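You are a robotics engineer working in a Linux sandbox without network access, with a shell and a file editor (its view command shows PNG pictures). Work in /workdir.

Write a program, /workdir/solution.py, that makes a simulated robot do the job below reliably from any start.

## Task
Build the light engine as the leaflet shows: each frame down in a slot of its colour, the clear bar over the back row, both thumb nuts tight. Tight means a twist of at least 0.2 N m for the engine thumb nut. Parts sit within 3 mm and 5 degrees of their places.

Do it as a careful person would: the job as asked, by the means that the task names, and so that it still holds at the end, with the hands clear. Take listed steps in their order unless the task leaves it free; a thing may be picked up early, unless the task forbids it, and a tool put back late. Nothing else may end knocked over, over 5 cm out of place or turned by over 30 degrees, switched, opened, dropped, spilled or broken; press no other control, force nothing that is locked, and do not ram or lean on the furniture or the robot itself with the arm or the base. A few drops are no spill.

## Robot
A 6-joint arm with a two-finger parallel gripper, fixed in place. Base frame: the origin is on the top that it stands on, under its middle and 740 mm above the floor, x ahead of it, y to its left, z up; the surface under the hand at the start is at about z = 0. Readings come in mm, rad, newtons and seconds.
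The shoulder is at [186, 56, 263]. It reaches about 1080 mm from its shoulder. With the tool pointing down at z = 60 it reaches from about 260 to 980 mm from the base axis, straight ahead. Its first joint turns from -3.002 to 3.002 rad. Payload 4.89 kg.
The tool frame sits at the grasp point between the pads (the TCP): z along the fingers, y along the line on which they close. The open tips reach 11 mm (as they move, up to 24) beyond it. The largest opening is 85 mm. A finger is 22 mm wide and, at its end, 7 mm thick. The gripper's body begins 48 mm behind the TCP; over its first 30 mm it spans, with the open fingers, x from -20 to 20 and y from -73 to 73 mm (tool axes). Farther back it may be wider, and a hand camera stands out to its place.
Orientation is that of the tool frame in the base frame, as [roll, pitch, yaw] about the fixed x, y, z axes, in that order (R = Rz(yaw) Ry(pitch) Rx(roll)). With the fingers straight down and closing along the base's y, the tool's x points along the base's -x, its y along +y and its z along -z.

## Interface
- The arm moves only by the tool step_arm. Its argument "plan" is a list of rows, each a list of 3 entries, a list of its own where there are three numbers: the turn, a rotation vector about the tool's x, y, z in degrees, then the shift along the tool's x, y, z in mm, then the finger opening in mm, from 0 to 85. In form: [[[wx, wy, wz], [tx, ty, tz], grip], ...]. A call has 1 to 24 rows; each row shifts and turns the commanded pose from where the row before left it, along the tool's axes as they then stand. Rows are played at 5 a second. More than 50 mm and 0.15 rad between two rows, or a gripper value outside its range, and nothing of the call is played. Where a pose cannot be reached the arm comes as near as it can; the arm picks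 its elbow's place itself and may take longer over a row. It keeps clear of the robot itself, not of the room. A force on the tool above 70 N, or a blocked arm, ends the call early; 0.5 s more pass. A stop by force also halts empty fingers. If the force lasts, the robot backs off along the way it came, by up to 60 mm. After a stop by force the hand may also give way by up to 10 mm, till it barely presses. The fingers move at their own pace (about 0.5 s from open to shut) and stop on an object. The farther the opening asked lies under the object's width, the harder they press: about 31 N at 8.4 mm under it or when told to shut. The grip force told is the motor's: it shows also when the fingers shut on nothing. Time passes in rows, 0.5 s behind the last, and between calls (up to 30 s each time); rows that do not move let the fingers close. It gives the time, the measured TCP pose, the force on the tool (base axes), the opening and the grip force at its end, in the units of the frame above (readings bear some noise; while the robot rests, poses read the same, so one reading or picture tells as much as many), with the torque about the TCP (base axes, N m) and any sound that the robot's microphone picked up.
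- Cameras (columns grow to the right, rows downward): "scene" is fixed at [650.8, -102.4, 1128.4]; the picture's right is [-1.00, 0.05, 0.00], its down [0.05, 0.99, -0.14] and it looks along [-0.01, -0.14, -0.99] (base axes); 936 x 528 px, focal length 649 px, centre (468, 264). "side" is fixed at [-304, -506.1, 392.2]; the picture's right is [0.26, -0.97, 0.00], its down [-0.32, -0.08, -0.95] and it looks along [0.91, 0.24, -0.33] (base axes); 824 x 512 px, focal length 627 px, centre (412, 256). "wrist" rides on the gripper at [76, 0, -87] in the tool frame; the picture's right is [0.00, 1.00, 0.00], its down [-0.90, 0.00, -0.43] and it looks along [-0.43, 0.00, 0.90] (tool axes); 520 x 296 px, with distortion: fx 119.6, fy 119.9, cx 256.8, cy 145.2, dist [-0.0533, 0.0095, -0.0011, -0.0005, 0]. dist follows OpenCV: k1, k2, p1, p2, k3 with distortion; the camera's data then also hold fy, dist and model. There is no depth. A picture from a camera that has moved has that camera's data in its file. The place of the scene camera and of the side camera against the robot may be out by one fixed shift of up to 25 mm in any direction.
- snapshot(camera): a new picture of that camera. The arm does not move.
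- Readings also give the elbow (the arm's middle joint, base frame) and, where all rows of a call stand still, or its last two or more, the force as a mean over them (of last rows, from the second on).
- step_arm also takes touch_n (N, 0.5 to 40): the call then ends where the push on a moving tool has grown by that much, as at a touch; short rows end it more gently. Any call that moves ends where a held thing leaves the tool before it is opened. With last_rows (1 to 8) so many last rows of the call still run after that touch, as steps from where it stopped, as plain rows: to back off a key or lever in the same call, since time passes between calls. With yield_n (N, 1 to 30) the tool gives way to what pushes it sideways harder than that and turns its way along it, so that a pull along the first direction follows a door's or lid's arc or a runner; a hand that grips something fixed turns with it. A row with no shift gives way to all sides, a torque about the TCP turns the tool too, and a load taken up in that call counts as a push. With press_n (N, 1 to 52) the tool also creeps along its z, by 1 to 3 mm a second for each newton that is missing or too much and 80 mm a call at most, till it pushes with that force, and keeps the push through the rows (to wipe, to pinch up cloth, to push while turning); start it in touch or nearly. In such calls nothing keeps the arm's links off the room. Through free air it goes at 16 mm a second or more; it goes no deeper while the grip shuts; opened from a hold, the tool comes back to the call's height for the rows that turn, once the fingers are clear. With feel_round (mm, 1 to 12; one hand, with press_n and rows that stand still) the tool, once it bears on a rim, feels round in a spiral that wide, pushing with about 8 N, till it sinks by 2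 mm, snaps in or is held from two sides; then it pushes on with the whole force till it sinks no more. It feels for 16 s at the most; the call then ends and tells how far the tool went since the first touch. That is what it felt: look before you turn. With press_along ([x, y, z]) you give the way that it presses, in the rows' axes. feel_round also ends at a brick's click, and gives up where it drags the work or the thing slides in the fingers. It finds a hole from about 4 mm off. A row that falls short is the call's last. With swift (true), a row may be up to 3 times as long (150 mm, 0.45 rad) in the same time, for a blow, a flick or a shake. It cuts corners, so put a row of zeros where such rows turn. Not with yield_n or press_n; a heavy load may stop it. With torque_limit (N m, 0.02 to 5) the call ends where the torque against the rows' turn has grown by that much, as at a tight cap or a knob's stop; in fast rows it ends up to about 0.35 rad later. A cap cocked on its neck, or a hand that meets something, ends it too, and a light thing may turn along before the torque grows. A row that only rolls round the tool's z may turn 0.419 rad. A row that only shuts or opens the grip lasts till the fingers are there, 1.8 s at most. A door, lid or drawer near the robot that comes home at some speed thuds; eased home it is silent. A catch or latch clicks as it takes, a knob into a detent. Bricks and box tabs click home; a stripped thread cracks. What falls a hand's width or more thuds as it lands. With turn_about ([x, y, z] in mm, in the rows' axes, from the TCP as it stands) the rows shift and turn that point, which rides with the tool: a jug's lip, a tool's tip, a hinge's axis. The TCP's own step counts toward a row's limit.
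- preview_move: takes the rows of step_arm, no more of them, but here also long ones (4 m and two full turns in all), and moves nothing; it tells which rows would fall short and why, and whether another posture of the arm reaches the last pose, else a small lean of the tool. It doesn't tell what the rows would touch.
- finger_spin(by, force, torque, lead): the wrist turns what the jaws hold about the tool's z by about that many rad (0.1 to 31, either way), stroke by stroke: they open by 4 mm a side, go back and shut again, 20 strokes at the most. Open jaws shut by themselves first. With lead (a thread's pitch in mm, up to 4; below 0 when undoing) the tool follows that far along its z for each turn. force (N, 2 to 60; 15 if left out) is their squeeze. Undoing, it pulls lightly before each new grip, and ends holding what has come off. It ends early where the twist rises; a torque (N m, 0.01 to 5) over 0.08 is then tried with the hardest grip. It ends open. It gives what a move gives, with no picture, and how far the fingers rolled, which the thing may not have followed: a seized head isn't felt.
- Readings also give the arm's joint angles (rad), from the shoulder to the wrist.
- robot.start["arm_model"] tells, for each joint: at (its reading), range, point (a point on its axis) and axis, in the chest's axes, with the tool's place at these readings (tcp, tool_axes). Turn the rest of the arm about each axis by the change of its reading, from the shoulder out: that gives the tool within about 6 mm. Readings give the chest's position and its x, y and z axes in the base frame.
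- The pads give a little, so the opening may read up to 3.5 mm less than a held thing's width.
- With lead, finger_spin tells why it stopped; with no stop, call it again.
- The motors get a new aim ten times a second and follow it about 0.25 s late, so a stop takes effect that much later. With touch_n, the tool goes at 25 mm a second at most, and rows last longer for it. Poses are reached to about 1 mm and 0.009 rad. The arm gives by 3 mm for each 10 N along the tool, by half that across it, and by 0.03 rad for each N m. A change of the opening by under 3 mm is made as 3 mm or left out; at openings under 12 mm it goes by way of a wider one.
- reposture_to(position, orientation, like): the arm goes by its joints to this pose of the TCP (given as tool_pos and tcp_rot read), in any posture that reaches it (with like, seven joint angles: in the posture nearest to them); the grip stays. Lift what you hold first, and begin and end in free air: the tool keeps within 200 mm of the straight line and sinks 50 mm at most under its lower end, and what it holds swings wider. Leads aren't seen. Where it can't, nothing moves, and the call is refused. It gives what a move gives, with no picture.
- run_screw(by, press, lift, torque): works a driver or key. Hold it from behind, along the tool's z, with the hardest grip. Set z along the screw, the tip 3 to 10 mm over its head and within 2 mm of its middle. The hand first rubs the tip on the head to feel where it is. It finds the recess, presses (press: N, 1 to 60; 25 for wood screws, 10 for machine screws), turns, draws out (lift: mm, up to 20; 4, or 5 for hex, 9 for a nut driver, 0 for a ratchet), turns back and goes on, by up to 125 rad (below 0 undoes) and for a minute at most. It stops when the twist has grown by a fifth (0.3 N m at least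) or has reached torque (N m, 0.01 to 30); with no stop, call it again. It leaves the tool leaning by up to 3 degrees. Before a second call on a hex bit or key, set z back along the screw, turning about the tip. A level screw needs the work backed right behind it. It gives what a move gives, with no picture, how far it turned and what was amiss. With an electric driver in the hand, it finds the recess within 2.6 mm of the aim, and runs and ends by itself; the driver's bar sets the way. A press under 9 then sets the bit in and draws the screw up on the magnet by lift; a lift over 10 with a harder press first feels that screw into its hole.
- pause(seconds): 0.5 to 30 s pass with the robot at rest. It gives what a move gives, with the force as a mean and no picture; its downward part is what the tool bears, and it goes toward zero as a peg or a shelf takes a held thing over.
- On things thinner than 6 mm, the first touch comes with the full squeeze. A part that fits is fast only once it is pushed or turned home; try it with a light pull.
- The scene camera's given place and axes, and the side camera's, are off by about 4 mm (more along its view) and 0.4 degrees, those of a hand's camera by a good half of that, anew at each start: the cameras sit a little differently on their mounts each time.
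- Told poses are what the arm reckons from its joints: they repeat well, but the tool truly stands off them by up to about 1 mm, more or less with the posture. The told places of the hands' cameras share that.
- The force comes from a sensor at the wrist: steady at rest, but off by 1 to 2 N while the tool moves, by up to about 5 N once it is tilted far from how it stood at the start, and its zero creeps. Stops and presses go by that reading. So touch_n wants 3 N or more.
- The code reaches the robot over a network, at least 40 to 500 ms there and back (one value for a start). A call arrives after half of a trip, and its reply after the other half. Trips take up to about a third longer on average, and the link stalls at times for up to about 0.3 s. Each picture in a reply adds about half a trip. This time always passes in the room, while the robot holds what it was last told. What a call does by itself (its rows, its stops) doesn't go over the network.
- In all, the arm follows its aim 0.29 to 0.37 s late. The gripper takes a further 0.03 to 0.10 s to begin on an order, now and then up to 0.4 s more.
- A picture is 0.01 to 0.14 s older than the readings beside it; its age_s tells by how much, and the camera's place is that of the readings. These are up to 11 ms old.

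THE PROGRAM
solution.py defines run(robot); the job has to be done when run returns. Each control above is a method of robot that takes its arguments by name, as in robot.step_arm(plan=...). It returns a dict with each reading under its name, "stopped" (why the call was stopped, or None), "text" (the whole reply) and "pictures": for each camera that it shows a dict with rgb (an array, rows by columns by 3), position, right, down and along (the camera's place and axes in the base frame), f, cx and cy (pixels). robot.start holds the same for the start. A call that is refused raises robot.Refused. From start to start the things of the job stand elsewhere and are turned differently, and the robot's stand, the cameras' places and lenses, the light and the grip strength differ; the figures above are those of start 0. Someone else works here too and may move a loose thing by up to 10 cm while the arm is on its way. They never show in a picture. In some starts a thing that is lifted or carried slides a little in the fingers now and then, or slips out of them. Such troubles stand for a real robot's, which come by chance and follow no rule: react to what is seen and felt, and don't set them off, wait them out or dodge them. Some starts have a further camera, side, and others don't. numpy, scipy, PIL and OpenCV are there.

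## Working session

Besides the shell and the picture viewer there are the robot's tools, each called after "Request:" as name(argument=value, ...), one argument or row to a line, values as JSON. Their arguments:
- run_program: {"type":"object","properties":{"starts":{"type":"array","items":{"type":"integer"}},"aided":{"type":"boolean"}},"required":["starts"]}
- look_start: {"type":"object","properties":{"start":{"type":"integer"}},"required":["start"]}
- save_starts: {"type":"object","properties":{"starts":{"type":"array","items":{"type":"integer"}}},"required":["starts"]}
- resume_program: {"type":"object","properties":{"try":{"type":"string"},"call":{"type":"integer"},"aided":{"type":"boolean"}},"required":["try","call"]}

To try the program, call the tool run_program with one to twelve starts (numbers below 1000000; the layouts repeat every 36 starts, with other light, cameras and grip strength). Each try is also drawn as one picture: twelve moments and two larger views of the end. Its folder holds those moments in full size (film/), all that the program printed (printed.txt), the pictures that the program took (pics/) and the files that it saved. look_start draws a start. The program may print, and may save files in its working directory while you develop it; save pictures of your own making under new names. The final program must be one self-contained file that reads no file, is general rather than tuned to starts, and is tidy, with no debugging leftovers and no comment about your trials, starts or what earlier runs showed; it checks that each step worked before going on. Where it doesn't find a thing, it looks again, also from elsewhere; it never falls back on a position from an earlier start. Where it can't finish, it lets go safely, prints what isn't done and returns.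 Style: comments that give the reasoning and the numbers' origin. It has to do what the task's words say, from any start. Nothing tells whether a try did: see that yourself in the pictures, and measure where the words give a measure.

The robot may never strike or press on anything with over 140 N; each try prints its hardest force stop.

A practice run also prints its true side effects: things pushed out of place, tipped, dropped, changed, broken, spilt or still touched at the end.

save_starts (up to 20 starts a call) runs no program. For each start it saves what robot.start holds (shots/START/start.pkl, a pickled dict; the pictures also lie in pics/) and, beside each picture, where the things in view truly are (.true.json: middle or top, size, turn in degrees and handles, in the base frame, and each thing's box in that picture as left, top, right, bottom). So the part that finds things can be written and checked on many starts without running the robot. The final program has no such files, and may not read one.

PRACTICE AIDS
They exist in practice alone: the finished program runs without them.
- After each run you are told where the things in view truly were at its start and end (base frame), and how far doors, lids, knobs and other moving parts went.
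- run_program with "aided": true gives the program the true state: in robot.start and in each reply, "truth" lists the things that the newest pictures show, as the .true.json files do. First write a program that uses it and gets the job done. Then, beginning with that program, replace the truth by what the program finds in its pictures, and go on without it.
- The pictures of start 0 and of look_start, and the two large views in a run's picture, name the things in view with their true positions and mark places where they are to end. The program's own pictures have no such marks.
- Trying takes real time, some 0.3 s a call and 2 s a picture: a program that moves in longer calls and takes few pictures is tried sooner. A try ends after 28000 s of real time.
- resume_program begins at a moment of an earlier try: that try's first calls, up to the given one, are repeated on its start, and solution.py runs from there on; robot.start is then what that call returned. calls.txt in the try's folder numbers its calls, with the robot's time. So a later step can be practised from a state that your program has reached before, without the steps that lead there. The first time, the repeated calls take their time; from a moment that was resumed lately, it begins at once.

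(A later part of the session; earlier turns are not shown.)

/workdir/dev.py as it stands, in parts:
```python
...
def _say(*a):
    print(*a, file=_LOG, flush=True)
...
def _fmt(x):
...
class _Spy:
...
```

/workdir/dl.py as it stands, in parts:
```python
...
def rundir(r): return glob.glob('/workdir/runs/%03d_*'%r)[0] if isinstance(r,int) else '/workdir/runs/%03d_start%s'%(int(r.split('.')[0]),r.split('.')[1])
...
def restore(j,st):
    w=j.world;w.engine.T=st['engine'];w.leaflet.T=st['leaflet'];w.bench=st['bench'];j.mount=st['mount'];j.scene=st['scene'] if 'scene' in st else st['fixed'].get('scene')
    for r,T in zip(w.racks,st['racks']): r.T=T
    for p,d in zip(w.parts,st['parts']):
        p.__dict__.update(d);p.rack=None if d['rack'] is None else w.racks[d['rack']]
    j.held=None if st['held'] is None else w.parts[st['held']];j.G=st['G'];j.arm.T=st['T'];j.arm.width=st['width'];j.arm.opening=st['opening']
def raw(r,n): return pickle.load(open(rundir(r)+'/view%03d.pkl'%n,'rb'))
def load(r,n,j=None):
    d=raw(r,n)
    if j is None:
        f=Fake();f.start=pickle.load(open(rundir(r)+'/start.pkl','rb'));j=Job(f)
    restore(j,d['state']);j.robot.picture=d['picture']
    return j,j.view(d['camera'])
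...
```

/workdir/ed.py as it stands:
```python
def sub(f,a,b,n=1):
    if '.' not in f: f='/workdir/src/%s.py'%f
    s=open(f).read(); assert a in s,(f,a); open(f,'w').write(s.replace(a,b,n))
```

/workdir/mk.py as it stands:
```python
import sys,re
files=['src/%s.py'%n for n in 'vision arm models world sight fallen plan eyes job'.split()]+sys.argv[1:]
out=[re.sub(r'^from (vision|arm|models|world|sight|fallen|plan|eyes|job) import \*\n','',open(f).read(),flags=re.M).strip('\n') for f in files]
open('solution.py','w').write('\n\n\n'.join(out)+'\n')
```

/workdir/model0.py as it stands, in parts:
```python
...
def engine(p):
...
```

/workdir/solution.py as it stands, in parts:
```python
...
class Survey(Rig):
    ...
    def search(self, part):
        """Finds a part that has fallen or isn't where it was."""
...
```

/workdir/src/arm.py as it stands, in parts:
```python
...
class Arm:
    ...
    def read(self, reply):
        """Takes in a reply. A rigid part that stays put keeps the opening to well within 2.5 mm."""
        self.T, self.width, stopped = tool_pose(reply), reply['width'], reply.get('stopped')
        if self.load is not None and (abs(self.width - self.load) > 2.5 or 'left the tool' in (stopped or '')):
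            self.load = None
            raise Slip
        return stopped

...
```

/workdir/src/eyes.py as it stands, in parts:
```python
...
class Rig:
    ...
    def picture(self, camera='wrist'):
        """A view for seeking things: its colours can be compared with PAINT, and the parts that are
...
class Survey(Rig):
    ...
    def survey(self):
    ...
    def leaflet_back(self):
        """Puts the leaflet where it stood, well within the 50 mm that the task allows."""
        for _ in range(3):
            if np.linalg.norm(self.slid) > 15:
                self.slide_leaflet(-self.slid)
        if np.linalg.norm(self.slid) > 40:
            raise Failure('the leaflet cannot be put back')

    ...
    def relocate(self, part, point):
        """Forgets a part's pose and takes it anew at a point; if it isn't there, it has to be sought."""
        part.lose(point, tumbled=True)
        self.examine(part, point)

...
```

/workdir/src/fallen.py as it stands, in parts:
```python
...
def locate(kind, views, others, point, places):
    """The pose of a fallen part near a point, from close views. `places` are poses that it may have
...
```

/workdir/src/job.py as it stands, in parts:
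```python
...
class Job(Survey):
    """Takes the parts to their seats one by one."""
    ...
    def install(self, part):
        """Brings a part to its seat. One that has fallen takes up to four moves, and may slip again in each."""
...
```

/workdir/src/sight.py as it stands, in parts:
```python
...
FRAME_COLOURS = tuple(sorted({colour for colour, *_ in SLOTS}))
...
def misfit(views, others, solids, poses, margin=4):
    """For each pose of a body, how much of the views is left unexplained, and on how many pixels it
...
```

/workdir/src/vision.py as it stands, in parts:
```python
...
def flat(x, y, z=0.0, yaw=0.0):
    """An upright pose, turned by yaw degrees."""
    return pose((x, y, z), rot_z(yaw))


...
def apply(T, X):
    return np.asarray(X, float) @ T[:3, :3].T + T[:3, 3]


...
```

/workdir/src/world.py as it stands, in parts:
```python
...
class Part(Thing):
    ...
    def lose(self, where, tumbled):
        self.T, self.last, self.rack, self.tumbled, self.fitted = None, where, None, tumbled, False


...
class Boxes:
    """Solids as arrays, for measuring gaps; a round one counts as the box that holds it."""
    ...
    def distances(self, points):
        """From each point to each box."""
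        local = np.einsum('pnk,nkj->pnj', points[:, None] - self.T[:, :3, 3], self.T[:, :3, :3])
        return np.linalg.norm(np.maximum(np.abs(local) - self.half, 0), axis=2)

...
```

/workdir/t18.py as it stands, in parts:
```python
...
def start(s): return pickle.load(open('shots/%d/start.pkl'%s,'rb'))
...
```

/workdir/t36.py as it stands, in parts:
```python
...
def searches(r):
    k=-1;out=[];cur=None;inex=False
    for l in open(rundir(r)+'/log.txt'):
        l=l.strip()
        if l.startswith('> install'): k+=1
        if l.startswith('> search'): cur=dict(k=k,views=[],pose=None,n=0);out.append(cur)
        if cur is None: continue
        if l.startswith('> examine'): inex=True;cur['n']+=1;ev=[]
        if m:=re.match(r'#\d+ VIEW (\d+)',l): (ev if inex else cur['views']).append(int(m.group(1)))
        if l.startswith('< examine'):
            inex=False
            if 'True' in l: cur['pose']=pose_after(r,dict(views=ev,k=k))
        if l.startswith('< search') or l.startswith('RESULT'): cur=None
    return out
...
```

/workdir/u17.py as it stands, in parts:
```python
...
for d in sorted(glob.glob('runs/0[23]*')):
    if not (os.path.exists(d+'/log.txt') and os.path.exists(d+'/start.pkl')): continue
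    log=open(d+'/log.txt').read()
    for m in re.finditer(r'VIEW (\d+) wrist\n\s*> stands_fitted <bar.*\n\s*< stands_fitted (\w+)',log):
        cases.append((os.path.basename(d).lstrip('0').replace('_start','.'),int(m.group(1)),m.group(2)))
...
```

```bash
cd /workdir && cp old/src_b/sight.py src/sight.py && python3 - <<'E'
from ed import sub
sub('sight', '''                if key in tried:
                    offers.append((*tried[key], thing, solids))
        share, T, thing, solids = max(offers, key=lambda offer: offer[0], default=(0, None, None, None))
        if share < 0.68:
            break
        found[thing] = T
''', '''                if key in tried and tried[key][0] > 0.68:
                    offers.append((*tried[key], thing, solids))
        if not offers:
            break
        # The lens's stepped outline is filled a tenth less well than the plain ones, and its barrel can pass for the fan.
        _, T, thing, solids = max(offers, key=lambda offer: offer[0] + 0.12 * (offer[2].name == 'lens'))
        found[thing] = T
''')
sub('eyes', '''    def examine(self, part, point, least=0.45):
        """Looks closely at a point from three sides, and enters the part if it lies there with that much presence."""
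        world, kind = self.world, part.kind
        height = 45 + max(kind.radius, point[2])
''', '''    def is_other(self, part, T, views):
        """Whether what passes for a part at T is rather another missing part, or a piece of one: that then
        explains the views a quarter better or more. It is entered if so."""
        bodies, middle = self.world.bodies(), apply(T, part.kind.centre)
        for other in self.world.parts:
            if other.T is None and other.kind is not part.kind:
                P = locate(other.kind, views, bodies, middle, [])
                same_place = Boxes([(P, other.solids)]).distances(middle[None]).min() < 5
                if same_place and explained(views, bodies, other.solids, P)[0] > 1.25 * explained(views, bodies, part.solids, T)[0]:
                    other.T, other.tumbled = P, True
                    return True
        return False

    def examine(self, part, point, least=0.45):
        """Looks closely at a point from three sides, and enters the part if it lies there with that much presence."""
        world, kind = self.world, part.kind
        height = 45 + max(kind.radius, point[2])
''')
sub('eyes', '''        if presence(views, world.bodies(), part.solids, T) < least:
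            return False
''', '''        if presence(views, world.bodies(), part.solids, T) < least or self.is_other(part, T, views):
            return False
''')
sub('sight', '''def presence(views, others, solids, T):
    """What a body explains in the views, for each of its pixels: 0.5 or more where it really is, and
    about 0 or less where it isn't."""
    (there, pixels), (gone, _) = misfit(views, others, solids, [T, None], 3)
    return (gone - there) / (pixels + 20)
''', '''def explained(views, others, solids, T):
    """How much a body explains in the views, and on how many pixels it shows."""
    (there, pixels), (gone, _) = misfit(views, others, solids, [T, None], 3)
    return gone - there, pixels


def presence(views, others, solids, T):
    """What a body explains for each of its pixels: 0.5 or more where it really is, and about 0 or less where it isn't."""
    gain, pixels = explained(views, others, solids, T)
    return gain / (pixels + 20)
''')
E
sed -n 1,300p src/vision.py | sed -n '/^class Match/,$p'; grep -n "VIEW" runs/041_start68/log.txt | tail -12
cat > u22.py <<'E'
from dl import *
r='41.68'
log=open(rundir(r)+'/log.txt').read()
import re
ns=[int(n) for n in re.findall(r'VIEW (\d+) wrist',log[log.index('> examine'):])]
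print(ns)
for group,pt in ((ns[:3],(884,-264,20)),(ns[3:6],(730,-120,20))):
    j,_=load(r,group[0]);vs=[]
    for n in group:
        d=raw(r,n);restore(j,d['state']);j.robot.picture=d['picture'];vs.append(j.picture())
    w=j.world
    for p in w.parts[15:17]+[w.parts[0]]: p.T=None
    b=w.bodies()
    for p in w.parts[15:17]+[w.parts[0],w.parts[4],w.parts[17],w.parts[18]]:
        t=time.time();T=locate(p.kind,vs,b,np.array(pt,float),[]);g,px=explained(vs,b,p.solids,T)
        print(pt,p.name,P(T),apply(T,p.kind.centre),'gain %.0f px %.0f pres %.2f'%(g,px,g/(px+20)),'%.1fs'%(time.time()-t),flush=True)
E
export OMP_NUM_THREADS=1 OPENBLAS_NUM_THREADS=1; python3 u22.py
```

```text
class Match:
    """How well a drawing of bodies explains a window of a view. Light and colours differ, so each face is
    given the colour that suits the picture best, and only the places of the edges are judged. `soften`
    blurs both sides, so that edges draw each other from farther off; `sharp` is the camera's own blur in pixels."""

    def __init__(self, view, bodies, window, fine=3, soften=0.0, sharp=0.9):
        self.view, self.bodies, self.window, self.fine = view, bodies, window, fine
        x0, y0, x1, y1 = window
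        h, w = y1 - y0, x1 - x0
        self.label, self.depth, self.faces, self.rays = render(view, bodies, window, fine)
        self.sigma = float(np.hypot(sharp, soften))
        self.image = view.rgb[y0:y1, x0:x1]
        valid = view.valid[y0:y1, x0:x1]
        if soften:
            self.image, valid = blur(self.image, soften), np.clip(5 * blur(valid, soften) - 4, 0, 1)
        self.cell = (np.arange(h * fine)[:, None] // fine) * w + np.arange(w * fine) // fine
        n = len(self.faces)
        cover = np.bincount((self.label * (h * w) + self.cell).ravel(), minlength=n * h * w)
        cover = cover.astype(np.float32).reshape(n, h, w) / fine ** 2
        cover = np.array([blur(c, self.sigma) for c in cover])
        A, I = cover.reshape(n, -1), self.image.reshape(-1, 3)
        self.area = A @ valid.ravel()
        # The faces' colours by least squares; the second round discounts highlights and things that aren't modelled.
        weight = valid
        for _ in range(2):
            Aw = A * weight.ravel()
            mean = Aw @ I / (Aw.sum(1)[:, None] + 1e-6)
            self.colours = np.linalg.solve(Aw @ A.T + 0.3 * np.eye(n), Aw @ I + 0.3 * mean).astype(np.float32)
            miss = self.image - (A.T @ self.colours).reshape(h, w, 3)
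            weight = valid / (1 + (miss ** 2).sum(2) / 60 ** 2)
        # Shadows make the colour of a large face drift, which is taken from its inside, away from the edges.
        self.shade = {}
        cell = int(4 + 5 * soften)
        for k in np.flatnonzero(self.area > 6 * cell ** 2):
            inner = (cover[k] ** 4 * weight)[..., None]
            self.shade[k] = smooth(inner * miss, cell) / (smooth(inner, cell)[..., None] + 0.02)
        for k, shade in self.shade.items():
            miss = miss - cover[k][..., None] * shade
        # Grain stays under 15 levels; far larger misses are something else than a misplaced edge, and weigh less.
        self.miss = miss
        self.weight = valid / (1 + blur((miss ** 2).sum(2), 1.0) / 30 ** 2)
        self.loss = float((valid * np.log1p((miss ** 2).sum(2) / 15 ** 2)).sum())

    def pixels_of(self, body):
        return sum(area for area, face in zip(self.area, self.faces) if face[0] == body)

    def slopes(self, body):
        """How the drawing changes with each of the six nudges of a body: an edge moves with the nearer
        of its two faces, and trades one's colour for the other's."""
        h, w = self.weight.shape
        owner, veiled = np.array([f[0] for f in self.faces]), np.array([f[1] == 'clear' for f in self.faces])[self.label]
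        M, out = inv(self.view.T) @ self.bodies[body][0], np.zeros((6, 3, h * w), np.float32)
        for axis, (one, two) in enumerate(((np.s_[:, :-1], np.s_[:, 1:]), (np.s_[:-1], np.s_[1:]))):
            edge = (self.label[one] != self.label[two]) & ~(veiled[one] & veiled[two])
            a, b = self.label[one][edge], self.label[two][edge]
            first = self.depth[one][edge] < self.depth[two][edge]
            front = owner[np.where(first, a, b)]
            z = np.minimum(self.depth[one][edge], self.depth[two][edge])
            C = np.stack([self.rays[0][one][edge] * z, self.rays[1][one][edge] * z, z], 1).astype(float)
            cells = self.cell[one][edge], self.cell[two][edge]
            jump = self.colours[b] - self.colours[a]
            for k, shade in self.shade.items():
                jump += ((b == k) * 1.0 - (a == k))[:, None] * shade.reshape(-1, 3)[cells[0]]
            base = self.view.pixels(C)[:, axis]
            grad = np.stack([self.view.pixels(C + 0.01 * M[:3, k])[:, axis] - base for k in range(3)], 1) / 0.01
            flow = np.c_[grad, np.cross(apply(inv(M), C), grad)] * (front == body)[:, None]
            for k in range(6):
                for c in range(3):
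                    value = -flow[:, k] * jump[:, c] / (2 * self.fine)
                    out[k, c] += np.bincount(cells[0], value, h * w) + np.bincount(cells[1], value, h * w)
        return blur(np.ascontiguousarray(out.reshape(18, h, w).transpose(1, 2, 0)), self.sigma).reshape(h, w, 6, 3)

    def normal(self, body=0):
        """The normal equations for the nudge of a body that lessens the miss most."""
        J = self.slopes(body).transpose(0, 1, 3, 2).reshape(-1, 6).astype(float)
        Jw = J * np.repeat(self.weight.ravel(), 3)[:, None] / 30 ** 2
        return Jw.T @ J, Jw.T @ self.miss.ravel()
57:  #52 VIEW 20 scene
62:      #55 VIEW 21 wrist
64:      #58 VIEW 22 wrist
77:      #61 VIEW 23 wrist
79:      #64 VIEW 24 wrist
95:  #67 VIEW 25 wrist
97:  #70 VIEW 26 wrist
100:  #74 VIEW 27 wrist
105:  #77 VIEW 28 wrist
108:  #81 VIEW 29 wrist
110:  #84 VIEW 30 wrist
117:    #87 VIEW 31 wrist
[25, 26, 27, 28, 29, 30, 31]
(884, -264, 20) fan (878.5 -274.9 7.7 y-8.6 u16.8) [ 875.48 -269.99   26.85] gain 1791 px 1515 pres 1.17 6.8s
(884, -264, 20) lens (868.4 -264.0 -0.0 y86.6 u0.0) [ 868.44 -264.03   24.  ] gain 10002 px 3943 pres 2.52 16.4s
(884, -264, 20) prism (862.9 -263.1 19.7 y93.4 u72.9) [ 879.28 -263.83   24.8 ] gain 3356 px 1870 pres 1.78 7.5s
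(884, -264, 20) brown (859.8 -261.0 17.1 y-101.2 u71.6) [ 878.72 -261.7    23.46] gain 1743 px 1528 pres 1.13 4.9s
(884, -264, 20) bar (866.2 -265.9 19.0 y20.4 u0.0) [ 866.24 -265.9    29.5 ] gain 3603 px 16264 pres 0.22 27.1s
(884, -264, 20) nut (877.5 -265.7 23.9 y109.3 u156.3) [ 879.18 -269.38   14.71] gain 654 px 654 pres 0.97 4.4s
(730, -120, 20) fan (726.0 -120.9 -0.0 y38.3 u0.0) [ 726.04 -120.99   20.  ] gain 4191 px 1193 pres 3.45 5.6s
(730, -120, 20) lens (738.6 -136.2 37.3 y-141.6 u99.1) [ 723.81 -117.67   33.51] gain 656 px 4580 pres 0.14 22.8s
(730, -120, 20) prism (741.5 -129.3 15.1 y-24.6 u90.8) [ 725.84 -122.18   14.84] gain 1360 px 1798 pres 0.75 8.7s
(730, -120, 20) brown (739.5 -106.2 18.0 y16.5 u90.0) [ 725.94 -120.93   18.  ] gain 2731 px 836 pres 3.19 5.7s
(730, -120, 20) bar (740.9 -12.4 159.5 y170.5 u123.5) [742.35  -3.8  153.68] gain 2254 px 13353 pres 0.17 41.9s
(730, -120, 20) nut (730.9 -132.3 12.7 y-130.0 u90.0) [ 723.25 -125.89   12.71] gain 1284 px 600 pres 2.07 4.9s
```

```bash
cd /workdir && python3 - <<'E'
from ed import sub
sub('eyes', '''        """Whether what passes for a part at T is rather another missing part, or a piece of one: that then
        explains the views a quarter better or more. It is entered if so."""
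        bodies, middle = self.world.bodies(), apply(T, part.kind.centre)
        for other in self.world.parts:
            if other.T is None and other.kind is not part.kind:
                P = locate(other.kind, views, bodies, middle, [])
                same_place = Boxes([(P, other.solids)]).distances(middle[None]).min() < 5
                if same_place and explained(views, bodies, other.solids, P)[0] > 1.25 * explained(views, bodies, part.solids, T)[0]:
                    other.T, other.tumbled = P, True
                    return True
        return False
''', '''        """Whether what passes for a part at T is rather another missing part, which is then entered. In close
        views the right shape explains half as much again as any wrong one."""
        bodies, middle = self.world.bodies(), apply(T, part.kind.centre)
        own = explained(views, bodies, part.solids, T)[0]
        for other in self.world.parts:
            if other.T is None and other.kind is not part.kind:
                P = locate(other.kind, views, bodies, middle, [])
                gain, pixels = explained(views, bodies, other.solids, P)
                if gain > max(1.25 * own, 0.45 * pixels) and Boxes([(P, other.solids)]).distances(middle[None]).min() < 5:
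                    other.T, other.tumbled = P, True
                    return True
        return False
''')
E
cat > ts2.py <<'E'
def run(robot):
    pickle.dump({k: v for k, v in robot.start.items() if k not in ('pictures', 'truth')}, open('start.pkl', 'wb'))
    j=Job(_Spy(robot));j.survey();_say('PARTS',*[_fmt(p) for p in j.world.parts if p.name not in FRAME_COLOURS])
    fan,lens=j.world.parts[15:17]
    # force the confusion: the fan is believed to be the lens's barrel, and the lens is unknown
    fan.T=flat(884.7,-263.9,0,123);lens.lose(j.world.engine.T[:3,3],False)
    j.relocate(fan,fan.middle())
    _say('PARTS',*[_fmt(p) for p in j.world.parts if p.name not in FRAME_COLOURS])
    j.install(fan);j.install(lens);j.leaflet_back()
E
python3 mk.py dev.py ts2.py
```

```text
(no output)
```

Request:
run_program(
  starts=[68],
)

```text
start 68: the program ran to its end; ended at 267 s after 130 calls; force stops 0; side effects: none; picture: runs/042_start68/film.png
truly, at the start (base frame, mm): relay lens middle [200.0, -385.0, 26.0], turned -5.0 degrees; red picture panel middle [203.0, -349.0, 31.0], turned -5.0 degrees; fold mirror middle [206.0, -313.0, 26.0], turned -5.0 degrees; purple dichroic mirror middle [208.0, -277.0, 26.0], turned -5.0 degrees; fold mirror middle [211.0, -242.0, 26.0], turned -5.0 degrees; relay lens middle [214.0, -206.0, 26.0], turned -5.0 degrees; green picture panel middle [217.0, -170.0, 31.0], turned -5.0 degrees; lens array middle [700.0, -460.0, 26.0], turned -9.0 degrees; fold mirror middle [706.0, -424.0, 26.0], turned -9.0 degrees; blue picture panel middle [711.0, -389.0, 31.0], turned -9.0 degrees; polarising plate middle [717.0, -353.0, 26.0], turned -9.0 degrees; yellow dichroic mirror middle [722.0, -318.0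, 26.0], turned -9.0 degrees; lens array middle [728.0, -282.0, 26.0], turned -9.0 degrees; condenser lens middle [733.0, -246.0, 26.0], turned -9.0 degrees; combining prism middle [187.0, -463.0, 17.0], turned -148.0 degrees; flanged zoom lens middle [868.0, -264.0, 24.0], turned 86.0 degrees
truly, at the end (base frame, mm): relay lens middle [200.0, -385.0, 26.0], turned -5.0 degrees; red picture panel middle [203.0, -349.0, 31.0], turned -5.0 degrees; fold mirror middle [206.0, -313.0, 26.0], turned -5.0 degrees; purple dichroic mirror middle [208.0, -277.0, 26.0], turned -5.0 degrees; fold mirror middle [211.0, -242.0, 26.0], turned -5.0 degrees; relay lens middle [214.0, -206.0, 26.0], turned -5.0 degrees; green picture panel middle [217.0, -170.0, 31.0], turned -5.0 degrees; lens array middle [700.0, -460.0, 26.0], turned -9.0 degrees; fold mirror middle [706.0, -424.0, 26.0], turned -9.0 degrees; blue picture panel middle [711.0, -389.0, 31.0], turned -9.0 degrees; polarising plate middle [717.0, -353.0, 26.0], turned -9.0 degrees; yellow dichroic mirror middle [722.0, -318.0, 26.0], turned -9.0 degrees; lens array middle [728.0, -282.0, 26.0], turned -9.0 degrees; condenser lens middle [733.0, -246.0, 26.0], turned -9.0 degrees; combining prism middle [187.0, -463.0, 17.0], turned -148.0 degrees; flanged zoom lens middle [399.0, -334.0, 36.0], turned 0.0 degrees
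```

```bash
cd /workdir; sed -n '/^PARTS/,$p' runs/042_start68/log.txt | grep -v "^ *#" | cut -c1-220 | head -90
```

```text
PARTS <prism (188.1 -462.9 0.0 y123.0 u0.0)> <fan (726.6 -121.6 0.0 y39.0 u0.0)> <lens (869.6 -264.3 0.0 y90.0 u0.0)> <bar (412.8 -548.2 0.0 y132.0 u0.0)> <nut (295.3 -145.2 0.0 y-4.0 u0.0)> <nut (29.6 -268.5 0.0 y4.0 u0
> relocate <fan (884.7 -263.9 0.0 y123.0 u0.0)> [ 884.7 -263.9   20. ]
  > examine <fan None> [ 884.7 -263.9   20. ]
    = presence (881.8 -249.2 12.6 y-177.7 u41.2) 1.58
    > is_other <fan None> (881.8 -249.2 12.6 y-177.7 u41.2) [View View View]
    < is_other True [22.0s]
  < examine False [31.1s]
< relocate None [31.1s]
PARTS <prism (188.1 -462.9 0.0 y123.0 u0.0)> <fan None> <lens (868.7 -264.0 -0.0 y86.8 u0.0)> <bar (412.8 -548.2 0.0 y132.0 u0.0)> <nut (295.3 -145.2 0.0 y-4.0 u0.0)> <nut (29.6 -268.5 0.0 y4.0 u0.0)>
> install <fan None>
  > advance <fan None> (564.5 -269.6 12.0 y0.0 u0.0)
    > search <fan None>
      > refresh View [ 884.7 -263.9   20. ]
      < refresh None [0.0s]
      > refresh View [ 884.7 -263.9   20. ]
      < refresh None [0.0s]
      > refresh View [ 884.7 -263.9   20. ]
      < refresh None [0.0s]
      > refresh View [ 884.7 -263.9   20. ]
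      < refresh None [0.0s]
      = peaks [[ 726.  -122.1   10. ] [ 866.  -282.1   36.4] [ 101.  -157.1   40. ] [ 706.  -427.1   16. ] [ 716.  -357.1   28. ] [ 201.  -247.1   28. ] [ 201.  -317.1   28. ] [ 181.  -377.1   28. ] [ 361.  -302.1   14. 
      > examine <fan None> [ 726.  -122.1   10. ] 0.70
        = presence (725.6 -121.0 -0.0 y39.2 u0.0) 3.48
        > is_other <fan None> (725.6 -121.0 -0.0 y39.2 u0.0) [View View View]
        < is_other False [0.0s]
        > read_label <fan (725.6 -121.0 -0.0 y39.2 u0.0)> [View View View]
          = label 0
          = label -1.00
          = label -1.00
        < read_label True [0.0s]
      < examine True [7.6s]
    < search None [9.4s]
    > choose <fan (725.6 -121.0 -0.0 y39.2 u0.0)> (564.5 -269.6 12.0 y0.0 u0.0)
    < choose Move(w40 (725.7 -121.0 46.6 y129.2 u180.0) o54 -> (564.5 -269.7 58.6 y90.0 u180.0) o54 engine) [2.0s]
    > inspect <fan (725.6 -121.0 -0.0 y39.2 u0.0)> Move(w40 (725.7 -121.0 46.6 y129.2 u180.0) o54 -> (564.5 -269.7 58.6 y90.0 u180.0) o54 engine)
      > refresh View [ 725.7 -121.    20. ]
      < refresh None [0.0s]
      = presence (727.0 -120.1 -0.0 y39.1 u0.0) 3.70
      > read_label <fan (727.0 -120.1 -0.0 y39.1 u0.0)> [View]
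        = label -1.00
      < read_label True [0.0s]
    < inspect True [0.2s]
    > choose <fan (727.0 -120.1 -0.0 y39.1 u0.0)> (564.5 -269.6 12.0 y0.0 u0.0)
    < choose Move(w40 (727.1 -120.2 46.6 y129.1 u180.0) o54 -> (564.5 -269.7 58.6 y90.0 u180.0) o54 engine) [1.6s]
    > pick <fan (727.0 -120.1 -0.0 y39.1 u0.0)> Move(w40 (727.1 -120.2 46.6 y129.1 u180.0) o54 -> (564.5 -269.7 58.6 y90.0 u180.0) o54 engine)
    < pick True [0.0s]
    > insert Move(w40 (727.1 -120.2 46.6 y129.1 u180.0) o54 -> (564.5 -269.7 58.6 y90.0 u180.0) o54 engine)
      > aim Move(w40 (727.1 -120.2 46.6 y129.1 u180.0) o54 -> (564.5 -269.7 58.6 y90.0 u180.0) o54 engine) False True
      < aim (564.3 -270.4 59.4 y90.1 u179.8) [0.5s]
      = aim-nominal [-0.2 -0.3  0.2] [-0.  -0.   0.1]
      > enter (564.3 -270.4 59.4 y90.1 u179.8) 18.00
        > sink (564.3 -270.4 59.4 y90.1 u179.8)
        < sink -0.29 [0.0s]
      < enter True [0.0s]
      > stands_fitted <fan (564.5 -269.6 12.0 y0.0 u0.0)> [View]
      < stands_fitted True [0.1s]
    < insert True [0.8s]
  < advance None [14.0s]
< install None [14.0s]
> install <lens (868.7 -264.0 -0.0 y86.8 u0.0)>
  > advance <lens (868.7 -264.0 -0.0 y86.8 u0.0)> (399.5 -333.7 12.0 y0.0 u0.0)
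    > choose <lens (868.7 -264.0 -0.0 y86.8 u0.0)> (399.5 -333.7 12.0 y0.0 u0.0)
    < choose Move(w40 (874.7 -264.3 29.6 y176.8 u180.0) o54 -> (399.5 -339.7 41.6 y90.0 u180.0) o54 engine) [1.7s]
    > inspect <lens (868.7 -264.0 -0.0 y86.8 u0.0)> Move(w40 (874.7 -264.3 29.6 y176.8 u180.0) o54 -> (399.5 -339.7 41.6 y90.0 u180.0) o54 engine)
      > refresh View [ 868.7 -264.    24. ]
      < refresh None [0.0s]
      = presence (868.6 -263.0 -0.0 y86.5 u0.0) 2.76
    < inspect True [0.3s]
    > choose <lens (868.6 -263.0 -0.0 y86.5 u0.0)> (399.5 -333.7 12.0 y0.0 u0.0)
    < choose Move(w40 (874.6 -263.3 35.6 y176.5 u180.0) o54 -> (399.5 -339.7 47.6 y90.0 u180.0) o54 engine) [0.7s]
    > pick <lens (868.6 -263.0 -0.0 y86.5 u0.0)> Move(w40 (874.6 -263.3 35.6 y176.5 u180.0) o54 -> (399.5 -339.7 47.6 y90.0 u180.0) o54 engine)
    < pick True [0.0s]
    > insert Move(w40 (874.6 -263.3 35.6 y176.5 u180.0) o54 -> (399.5 -339.7 47.6 y90.0 u180.0) o54 engine)
      > aim Move(w40 (874.6 -263.3 35.6 y176.5 u180.0) o54 -> (399.5 -339.7 47.6 y90.0 u180.0) o54 engine) False True
      < aim (399.4 -340.6 47.9 y90.1 u180.0) [1.1s]
      = aim-nominal [-0.1 -0.7 -0. ] [-0.   0.   0.1]
      > enter (399.4 -340.6 47.9 y90.1 u180.0) 21.00
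        > sink (399.4 -340.6 47.9 y90.1 u180.0)
        < sink 0.24 [0.0s]
      < enter True [0.0s]
      > stands_fitted <lens (399.5 -333.7 12.0 y0.0 u0.0)> [View]
      < stands_fitted True [0.2s]
    < insert True [1.7s]
  < advance None [4.4s]
< install None [4.4s]
> leaflet_back 
  > slide_leaflet [-35.8 -32.4  -0. ]
    > settle_leaflet 
    < settle_leaflet None [0.3s]
= leaflet (494.9 -57.6 -0.0 y-0.9 u0.0)
```

```bash
cd /workdir && python3 mk.py && cp solution.py old/final_c.py && rm -rf old/src_c && cp -r src old/src_c && python3 - <<'E'
import ast,re,collections
s=open('solution.py').read();t=ast.parse(s)
names=collections.Counter(re.findall(r'[A-Za-z_]\w*',s))
for n in ast.walk(t):
    if isinstance(n,(ast.FunctionDef,ast.ClassDef)) and names[n.name]<2: print('unused',n.name)
    if isinstance(n,ast.Name) and isinstance(n.ctx,ast.Store) and names[n.id]<2: print('unused',n.id)
    if isinstance(n,(ast.Import,ast.ImportFrom)):
        for a in n.names:
            if names[(a.asname or a.name).split('.')[0]]<2: print('unused import',a.name)
print(len(s.splitlines()),max(map(len,s.splitlines())))
print([l for l in s.splitlines() if re.search(r'\b(debug|trial|pickle|open\(|truth|TODO)',l)])
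E
sed -n 1,60p solution.py; cat src/arm.py; cat endv.py; export OMP_NUM_THREADS=1 OPENBLAS_NUM_THREADS=1; python3 endv.py 40; python3 lmove.py runs/040_*
```

```text
2315 136
[]
"""Builds the light engine: the prism, 14 frames, the fan and the lens, then the clear bar and two thumb nuts.

Every thing is modelled by a few boxes and discs. Its pose is found by drawing the model into a camera's
picture and moving it until the two agree. The engine, which is bolted down, also serves to calibrate the
cameras. Each part is then moved by the same cycle: choose a grip that has room at both ends, look from
just above, take it, look at it over its seat, lower it by touch, let go, and look whether it is down.
A part that falls is sought, stood upright on the bare table if need be, and taken again. A leaflet
that stands in the way of the arm's shoulder is slid aside for the job, and put back at the end.

Lengths are in mm. Poses are 4 x 4 matrices, in the base frame unless another is named.
"""
import contextlib
import functools
import itertools

import cv2
import numpy as np
from scipy.optimize import least_squares, linear_sum_assignment
from scipy.spatial import ConvexHull
from scipy.spatial.transform import Rotation


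# ---------------------------------------------------------------------------------------------
# Poses and solids.
# ---------------------------------------------------------------------------------------------

def rot(vector):
    return cv2.Rodrigues(np.asarray(vector, float))[0]


def rot_z(degrees):
    return rot([0, 0, np.radians(degrees)])


def pose(p=(0, 0, 0), R=None):
    T = np.eye(4)
    T[:3, 3] = p
    if R is not None:
        T[:3, :3] = R
    return T


def flat(x, y, z=0.0, yaw=0.0):
    """An upright pose, turned by yaw degrees."""
    return pose((x, y, z), rot_z(yaw))


def lifted(T, dz):
    return pose((0, 0, dz)) @ T


def inv(T):
    return pose(-T[:3, :3].T @ T[:3, 3], T[:3, :3].T)


def apply(T, X):
    return np.asarray(X, float) @ T[:3, :3].T + T[:3, 3]


def yaw_of(T):
from vision import *


# ---------------------------------------------------------------------------------------------
# The arm.
# ---------------------------------------------------------------------------------------------

def tool_pose(reply):
    return pose(reply['tool_pos'], Rotation.from_euler('xyz', reply['tcp_rot']).as_matrix())


def hand(p, yaw, tilt=0.0):
    """Tool pose at p, fingers down, camera towards yaw; a positive tilt swings the fingers towards the camera."""
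    return pose(p, rot_z(yaw) @ np.diag([1.0, -1.0, -1.0]) @ rot([0, np.radians(tilt), 0]))


class Kinematics:
    """The arm's geometry, from the robot's own model: it swings about z, three parallel joints move it
    in an upright plane, and two more lean and roll the tool."""

    def __init__(self, start):
        model = start['arm_model']
        keep = [0, 1, 3, 4, 5, 6]    # the third of the seven readings belongs to no joint
        point, axis = np.array(model['point'])[keep], np.array(model['axis'])[keep]
        self.range = np.array(model['range'])[keep]
        self.base = point[0] + np.round(start['chest position'])
        self.upper, self.fore = (np.linalg.norm(np.cross(point[k + 1] - point[k], axis[1])) for k in (1, 2))
        self.beside = (point[4] - point[0]) @ axis[1]
        self.ahead = (point[4] - point[5]) @ axis[4]
        self.hand = (model['tcp'] - point[4]) @ axis[5]

    def to_wrist(self, T):
        """A tool pose as the swing, the wrist's place (out, up) in the arm's plane, and the tool's pitch, lean and roll."""
        x, z = T[:3, 0], T[:3, 2]
        w = T[:3, 3] - self.hand * z - self.base
        far = max(np.hypot(w[0], w[1]), self.beside + 1)
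        swing = np.arctan2(w[1], w[0]) - np.arcsin(self.beside / far)
        x, z = (rot([0, 0, -swing]) @ np.c_[x, z]).T
        pitch = np.arctan2(-z[0], -z[2])
        home = np.array([-np.cos(pitch), 0, np.sin(pitch)])
        roll = np.arctan2(np.cross(home, x) @ z, home @ x)
        return np.array([swing, np.sqrt(far ** 2 - self.beside ** 2), w[2], pitch, -np.arcsin(z[1]), roll])

    def from_wrist(self, w):
        swing, out, up, pitch, lean, roll = w
        S = rot([0, 0, swing])
        R = S @ rot([0, pitch, 0]) @ rot([-lean, 0, 0]) @ np.diag([-1.0, 1.0, -1.0]) @ rot([0, 0, roll])
        return pose(self.base + S @ [out, self.beside, up] + self.hand * R[:, 2], R)

    def joints(self, T):
        """The joint angles for a tool pose, with the elbow up."""
        swing, out, up, pitch, lean, roll = self.to_wrist(T)
        out, up = out - self.ahead * np.cos(pitch), up + self.ahead * np.sin(pitch)
        bend = np.arccos(np.clip((out ** 2 + up ** 2 - self.upper ** 2 - self.fore ** 2) / (2 * self.upper * self.fore), -1, 1))
        lift = np.arctan2(out, up) - np.arctan2(self.fore * np.sin(bend), self.upper + self.fore * np.cos(bend))
        return np.array([swing, lift, bend, lift + bend - pitch, lean + np.pi / 2, roll])

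    def links(self, T):
        """The arm as rods (end, end, radius) when the tool is at T, the first three being its shoulder.
        The radii are read from pictures of it."""
        swing, lift, bend = self.joints(T)[:3]
        _, out, up = self.to_wrist(T)[:3]
        elbow = self.upper * np.array([np.sin(lift), 0, np.cos(lift)])
        wrist = elbow + self.fore * np.array([np.sin(lift + bend), 0, np.cos(lift + bend)])
        centre, y = np.array([out, self.beside, up]), np.array([0, 1.0, 0])
        knee, z = wrist + self.beside * y, rot([0, 0, -swing]) @ T[:3, 2]
        rods = [(0 * y, (0, 0, -160), 66), (0 * y, 160 * y, 64), (138 * y, 0.3 * elbow + 138 * y, 52),
                (0.3 * elbow + 138 * y, elbow + 138 * y, 47), (elbow + 160 * y, elbow, 62), (elbow + 7 * y, wrist + 7 * y, 45),
                (wrist - 15 * y, knee, 43), (knee + 0.2 * (knee - centre), centre, 43), (centre - 20 * z, centre + 100 * z, 43)]
        turn = pose(self.base, rot([0, 0, swing]))
        return [(apply(turn, a), apply(turn, b), r) for a, b, r in rods]

    def reaches(self, T, spare=0.1):
        """The elbow is neither stretched nor folded flat, and every joint has some range to spare."""
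        q = self.joints(T)
        return bool(0.25 < q[2] < 2.74 and np.all(q > self.range[:, 0] + spare) and np.all(q < self.range[:, 1] - spare))

    def way(self, A, B, step=45.0, turn=0.14):
        """Poses from A to B that lie within a row's limits (50 mm, 0.15 rad) of each other. Going evenly in the
        wrist's coordinates leads round the robot's base, and never rolls the wrist through its stop."""
        a, b = self.to_wrist(A), self.to_wrist(B)
        n = 1
        while True:
            poses = [self.from_wrist(a + (b - a) * k / n) for k in range(n + 1)]
            steps = np.array([offset(P, Q) for P, Q in zip(poses, poses[1:])]).reshape(n, 2, 3)
            need = (np.linalg.norm(steps, axis=2) / [step, turn]).max()
            if need <= 1:
                return poses[1:]
            n = max(n + 1, int(n * need))


class Slip(Exception):
    """The part in the hand is no longer held as it was."""


class Arm:
    """Moves to poses in the base frame, and keeps watch on what the fingers hold."""

    def __init__(self, robot):
        self.robot, self.kin = robot, Kinematics(robot.start)
        self.opening = 85.0    # as ordered
        self.load = None       # the width read when a part was gripped
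        self.read(robot.start)

    def read(self, reply):
        """Takes in a reply. A rigid part that stays put keeps the opening to well within 2.5 mm."""
        self.T, self.width, stopped = tool_pose(reply), reply['width'], reply.get('stopped')
        if self.load is not None and (abs(self.width - self.load) > 2.5 or 'left the tool' in (stopped or '')):
            self.load = None
            raise Slip
        return stopped

    def rows(self, poses):
        steps = [offset(A, B) for A, B in zip([self.T] + poses, poses)]
        return [[np.degrees(d[3:]).tolist(), d[:3].tolist(), float(self.opening)] for d in steps]

    def play(self, poses, **options):
        """One call through the poses. Like the moves below it gives why it was stopped, or None."""
        return self.read(self.robot.step_arm(plan=self.rows(poses), **options))

    def go(self, goal, step=45.0, **options):
        """To a pose, in as many calls of 24 rows as it takes."""
        while True:
            poses = self.kin.way(self.T, goal, step)
            stopped = self.play(poses[:24], **options)
            if stopped or len(poses) <= 24:
                return stopped

    def shift(self, d, step=45.0, **options):
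        """In a straight line, by d."""
        n = int(np.clip(np.ceil(np.linalg.norm(d) / step), 1, 24))
        return self.play([pose(np.multiply(d, k / n)) @ self.T for k in range(1, n + 1)], **options)

    def creep(self, goal, step, touch):
        """Straight on to a pose's place, until the push on the tool has grown by `touch` newtons."""
        return self.shift(goal[:3, 3] - self.T[:3, 3], step, touch_n=touch)

    def pressing(self, force):
        """The options with which a move presses straight down, however the tool leans."""
        return {'press_n': force, 'press_along': (-self.T[2, :3]).tolist()}

    def is_at(self, T, within):
        """Within so many mm, and as many hundredths of a radian."""
        d = offset(self.T, T)
        return np.linalg.norm(d[:3]) < within and np.linalg.norm(d[3:]) < within / 100

    def allows(self, corners):
        """Whether the robot would go from here through these poses, as far as its own body and reach go."""
        ways = [self.kin.way(A, B) for A, B in zip([self.T] + corners, corners)]
        every = int(np.ceil(sum(map(len, ways)) / (24 - len(ways))))
        poses = [T for way in ways for T in way[::-every][::-1]]
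        return 'would fall short' not in self.robot.preview_move(plan=self.rows(poses))

    def grip(self, opening):
        self.opening, self.load = opening, None
        self.play([self.T])
import sys,glob,cv2,numpy as np
rows=[]
for d in sorted(glob.glob('runs/%03d_*'%int(sys.argv[1]))):
    fs=sorted(glob.glob(d+'/pics/*wrist*.png'),key=lambda f:int(f.split('/')[-1].split('_')[0]))[-2:]
    ims=[cv2.resize((255*(cv2.imread(f)/255)**0.7).astype(np.uint8)[50:190,115:400],None,fx=2.6,fy=2.6,interpolation=cv2.INTER_CUBIC) for f in fs]
    r=np.hstack(ims);cv2.putText(r,d.split('start')[1],(5,22),0,.8,(0,0,255),2);rows.append(r)
cv2.imwrite('v/a.png',np.vstack(rows))
040_start106 ('(485.1 -98.5 -0.0 y-2.3 u0.0)', ['3mm(-1,3,1.0° n244/300)'])
040_start126 ('(451.2 -128.6 0.0 y2.2 u0.0)', ['0mm(-0,0,-0.5° n120/164)'])
040_start68 ('(456.4 -102.1 -0.0 y-1.4 u0.0)', ['2mm(0,2,-0.4° n113/152)'])
040_start73 ('(453.7 -9.9 -0.0 y-1.9 u0.0)', ['0mm(-0,-0,-0.0° n159/199)'])
040_start79 ('(645.0 -531.7 0.0 y-178.8 u0.0)', ['0mm(-0,-0,0.0° n394/459)'])
```

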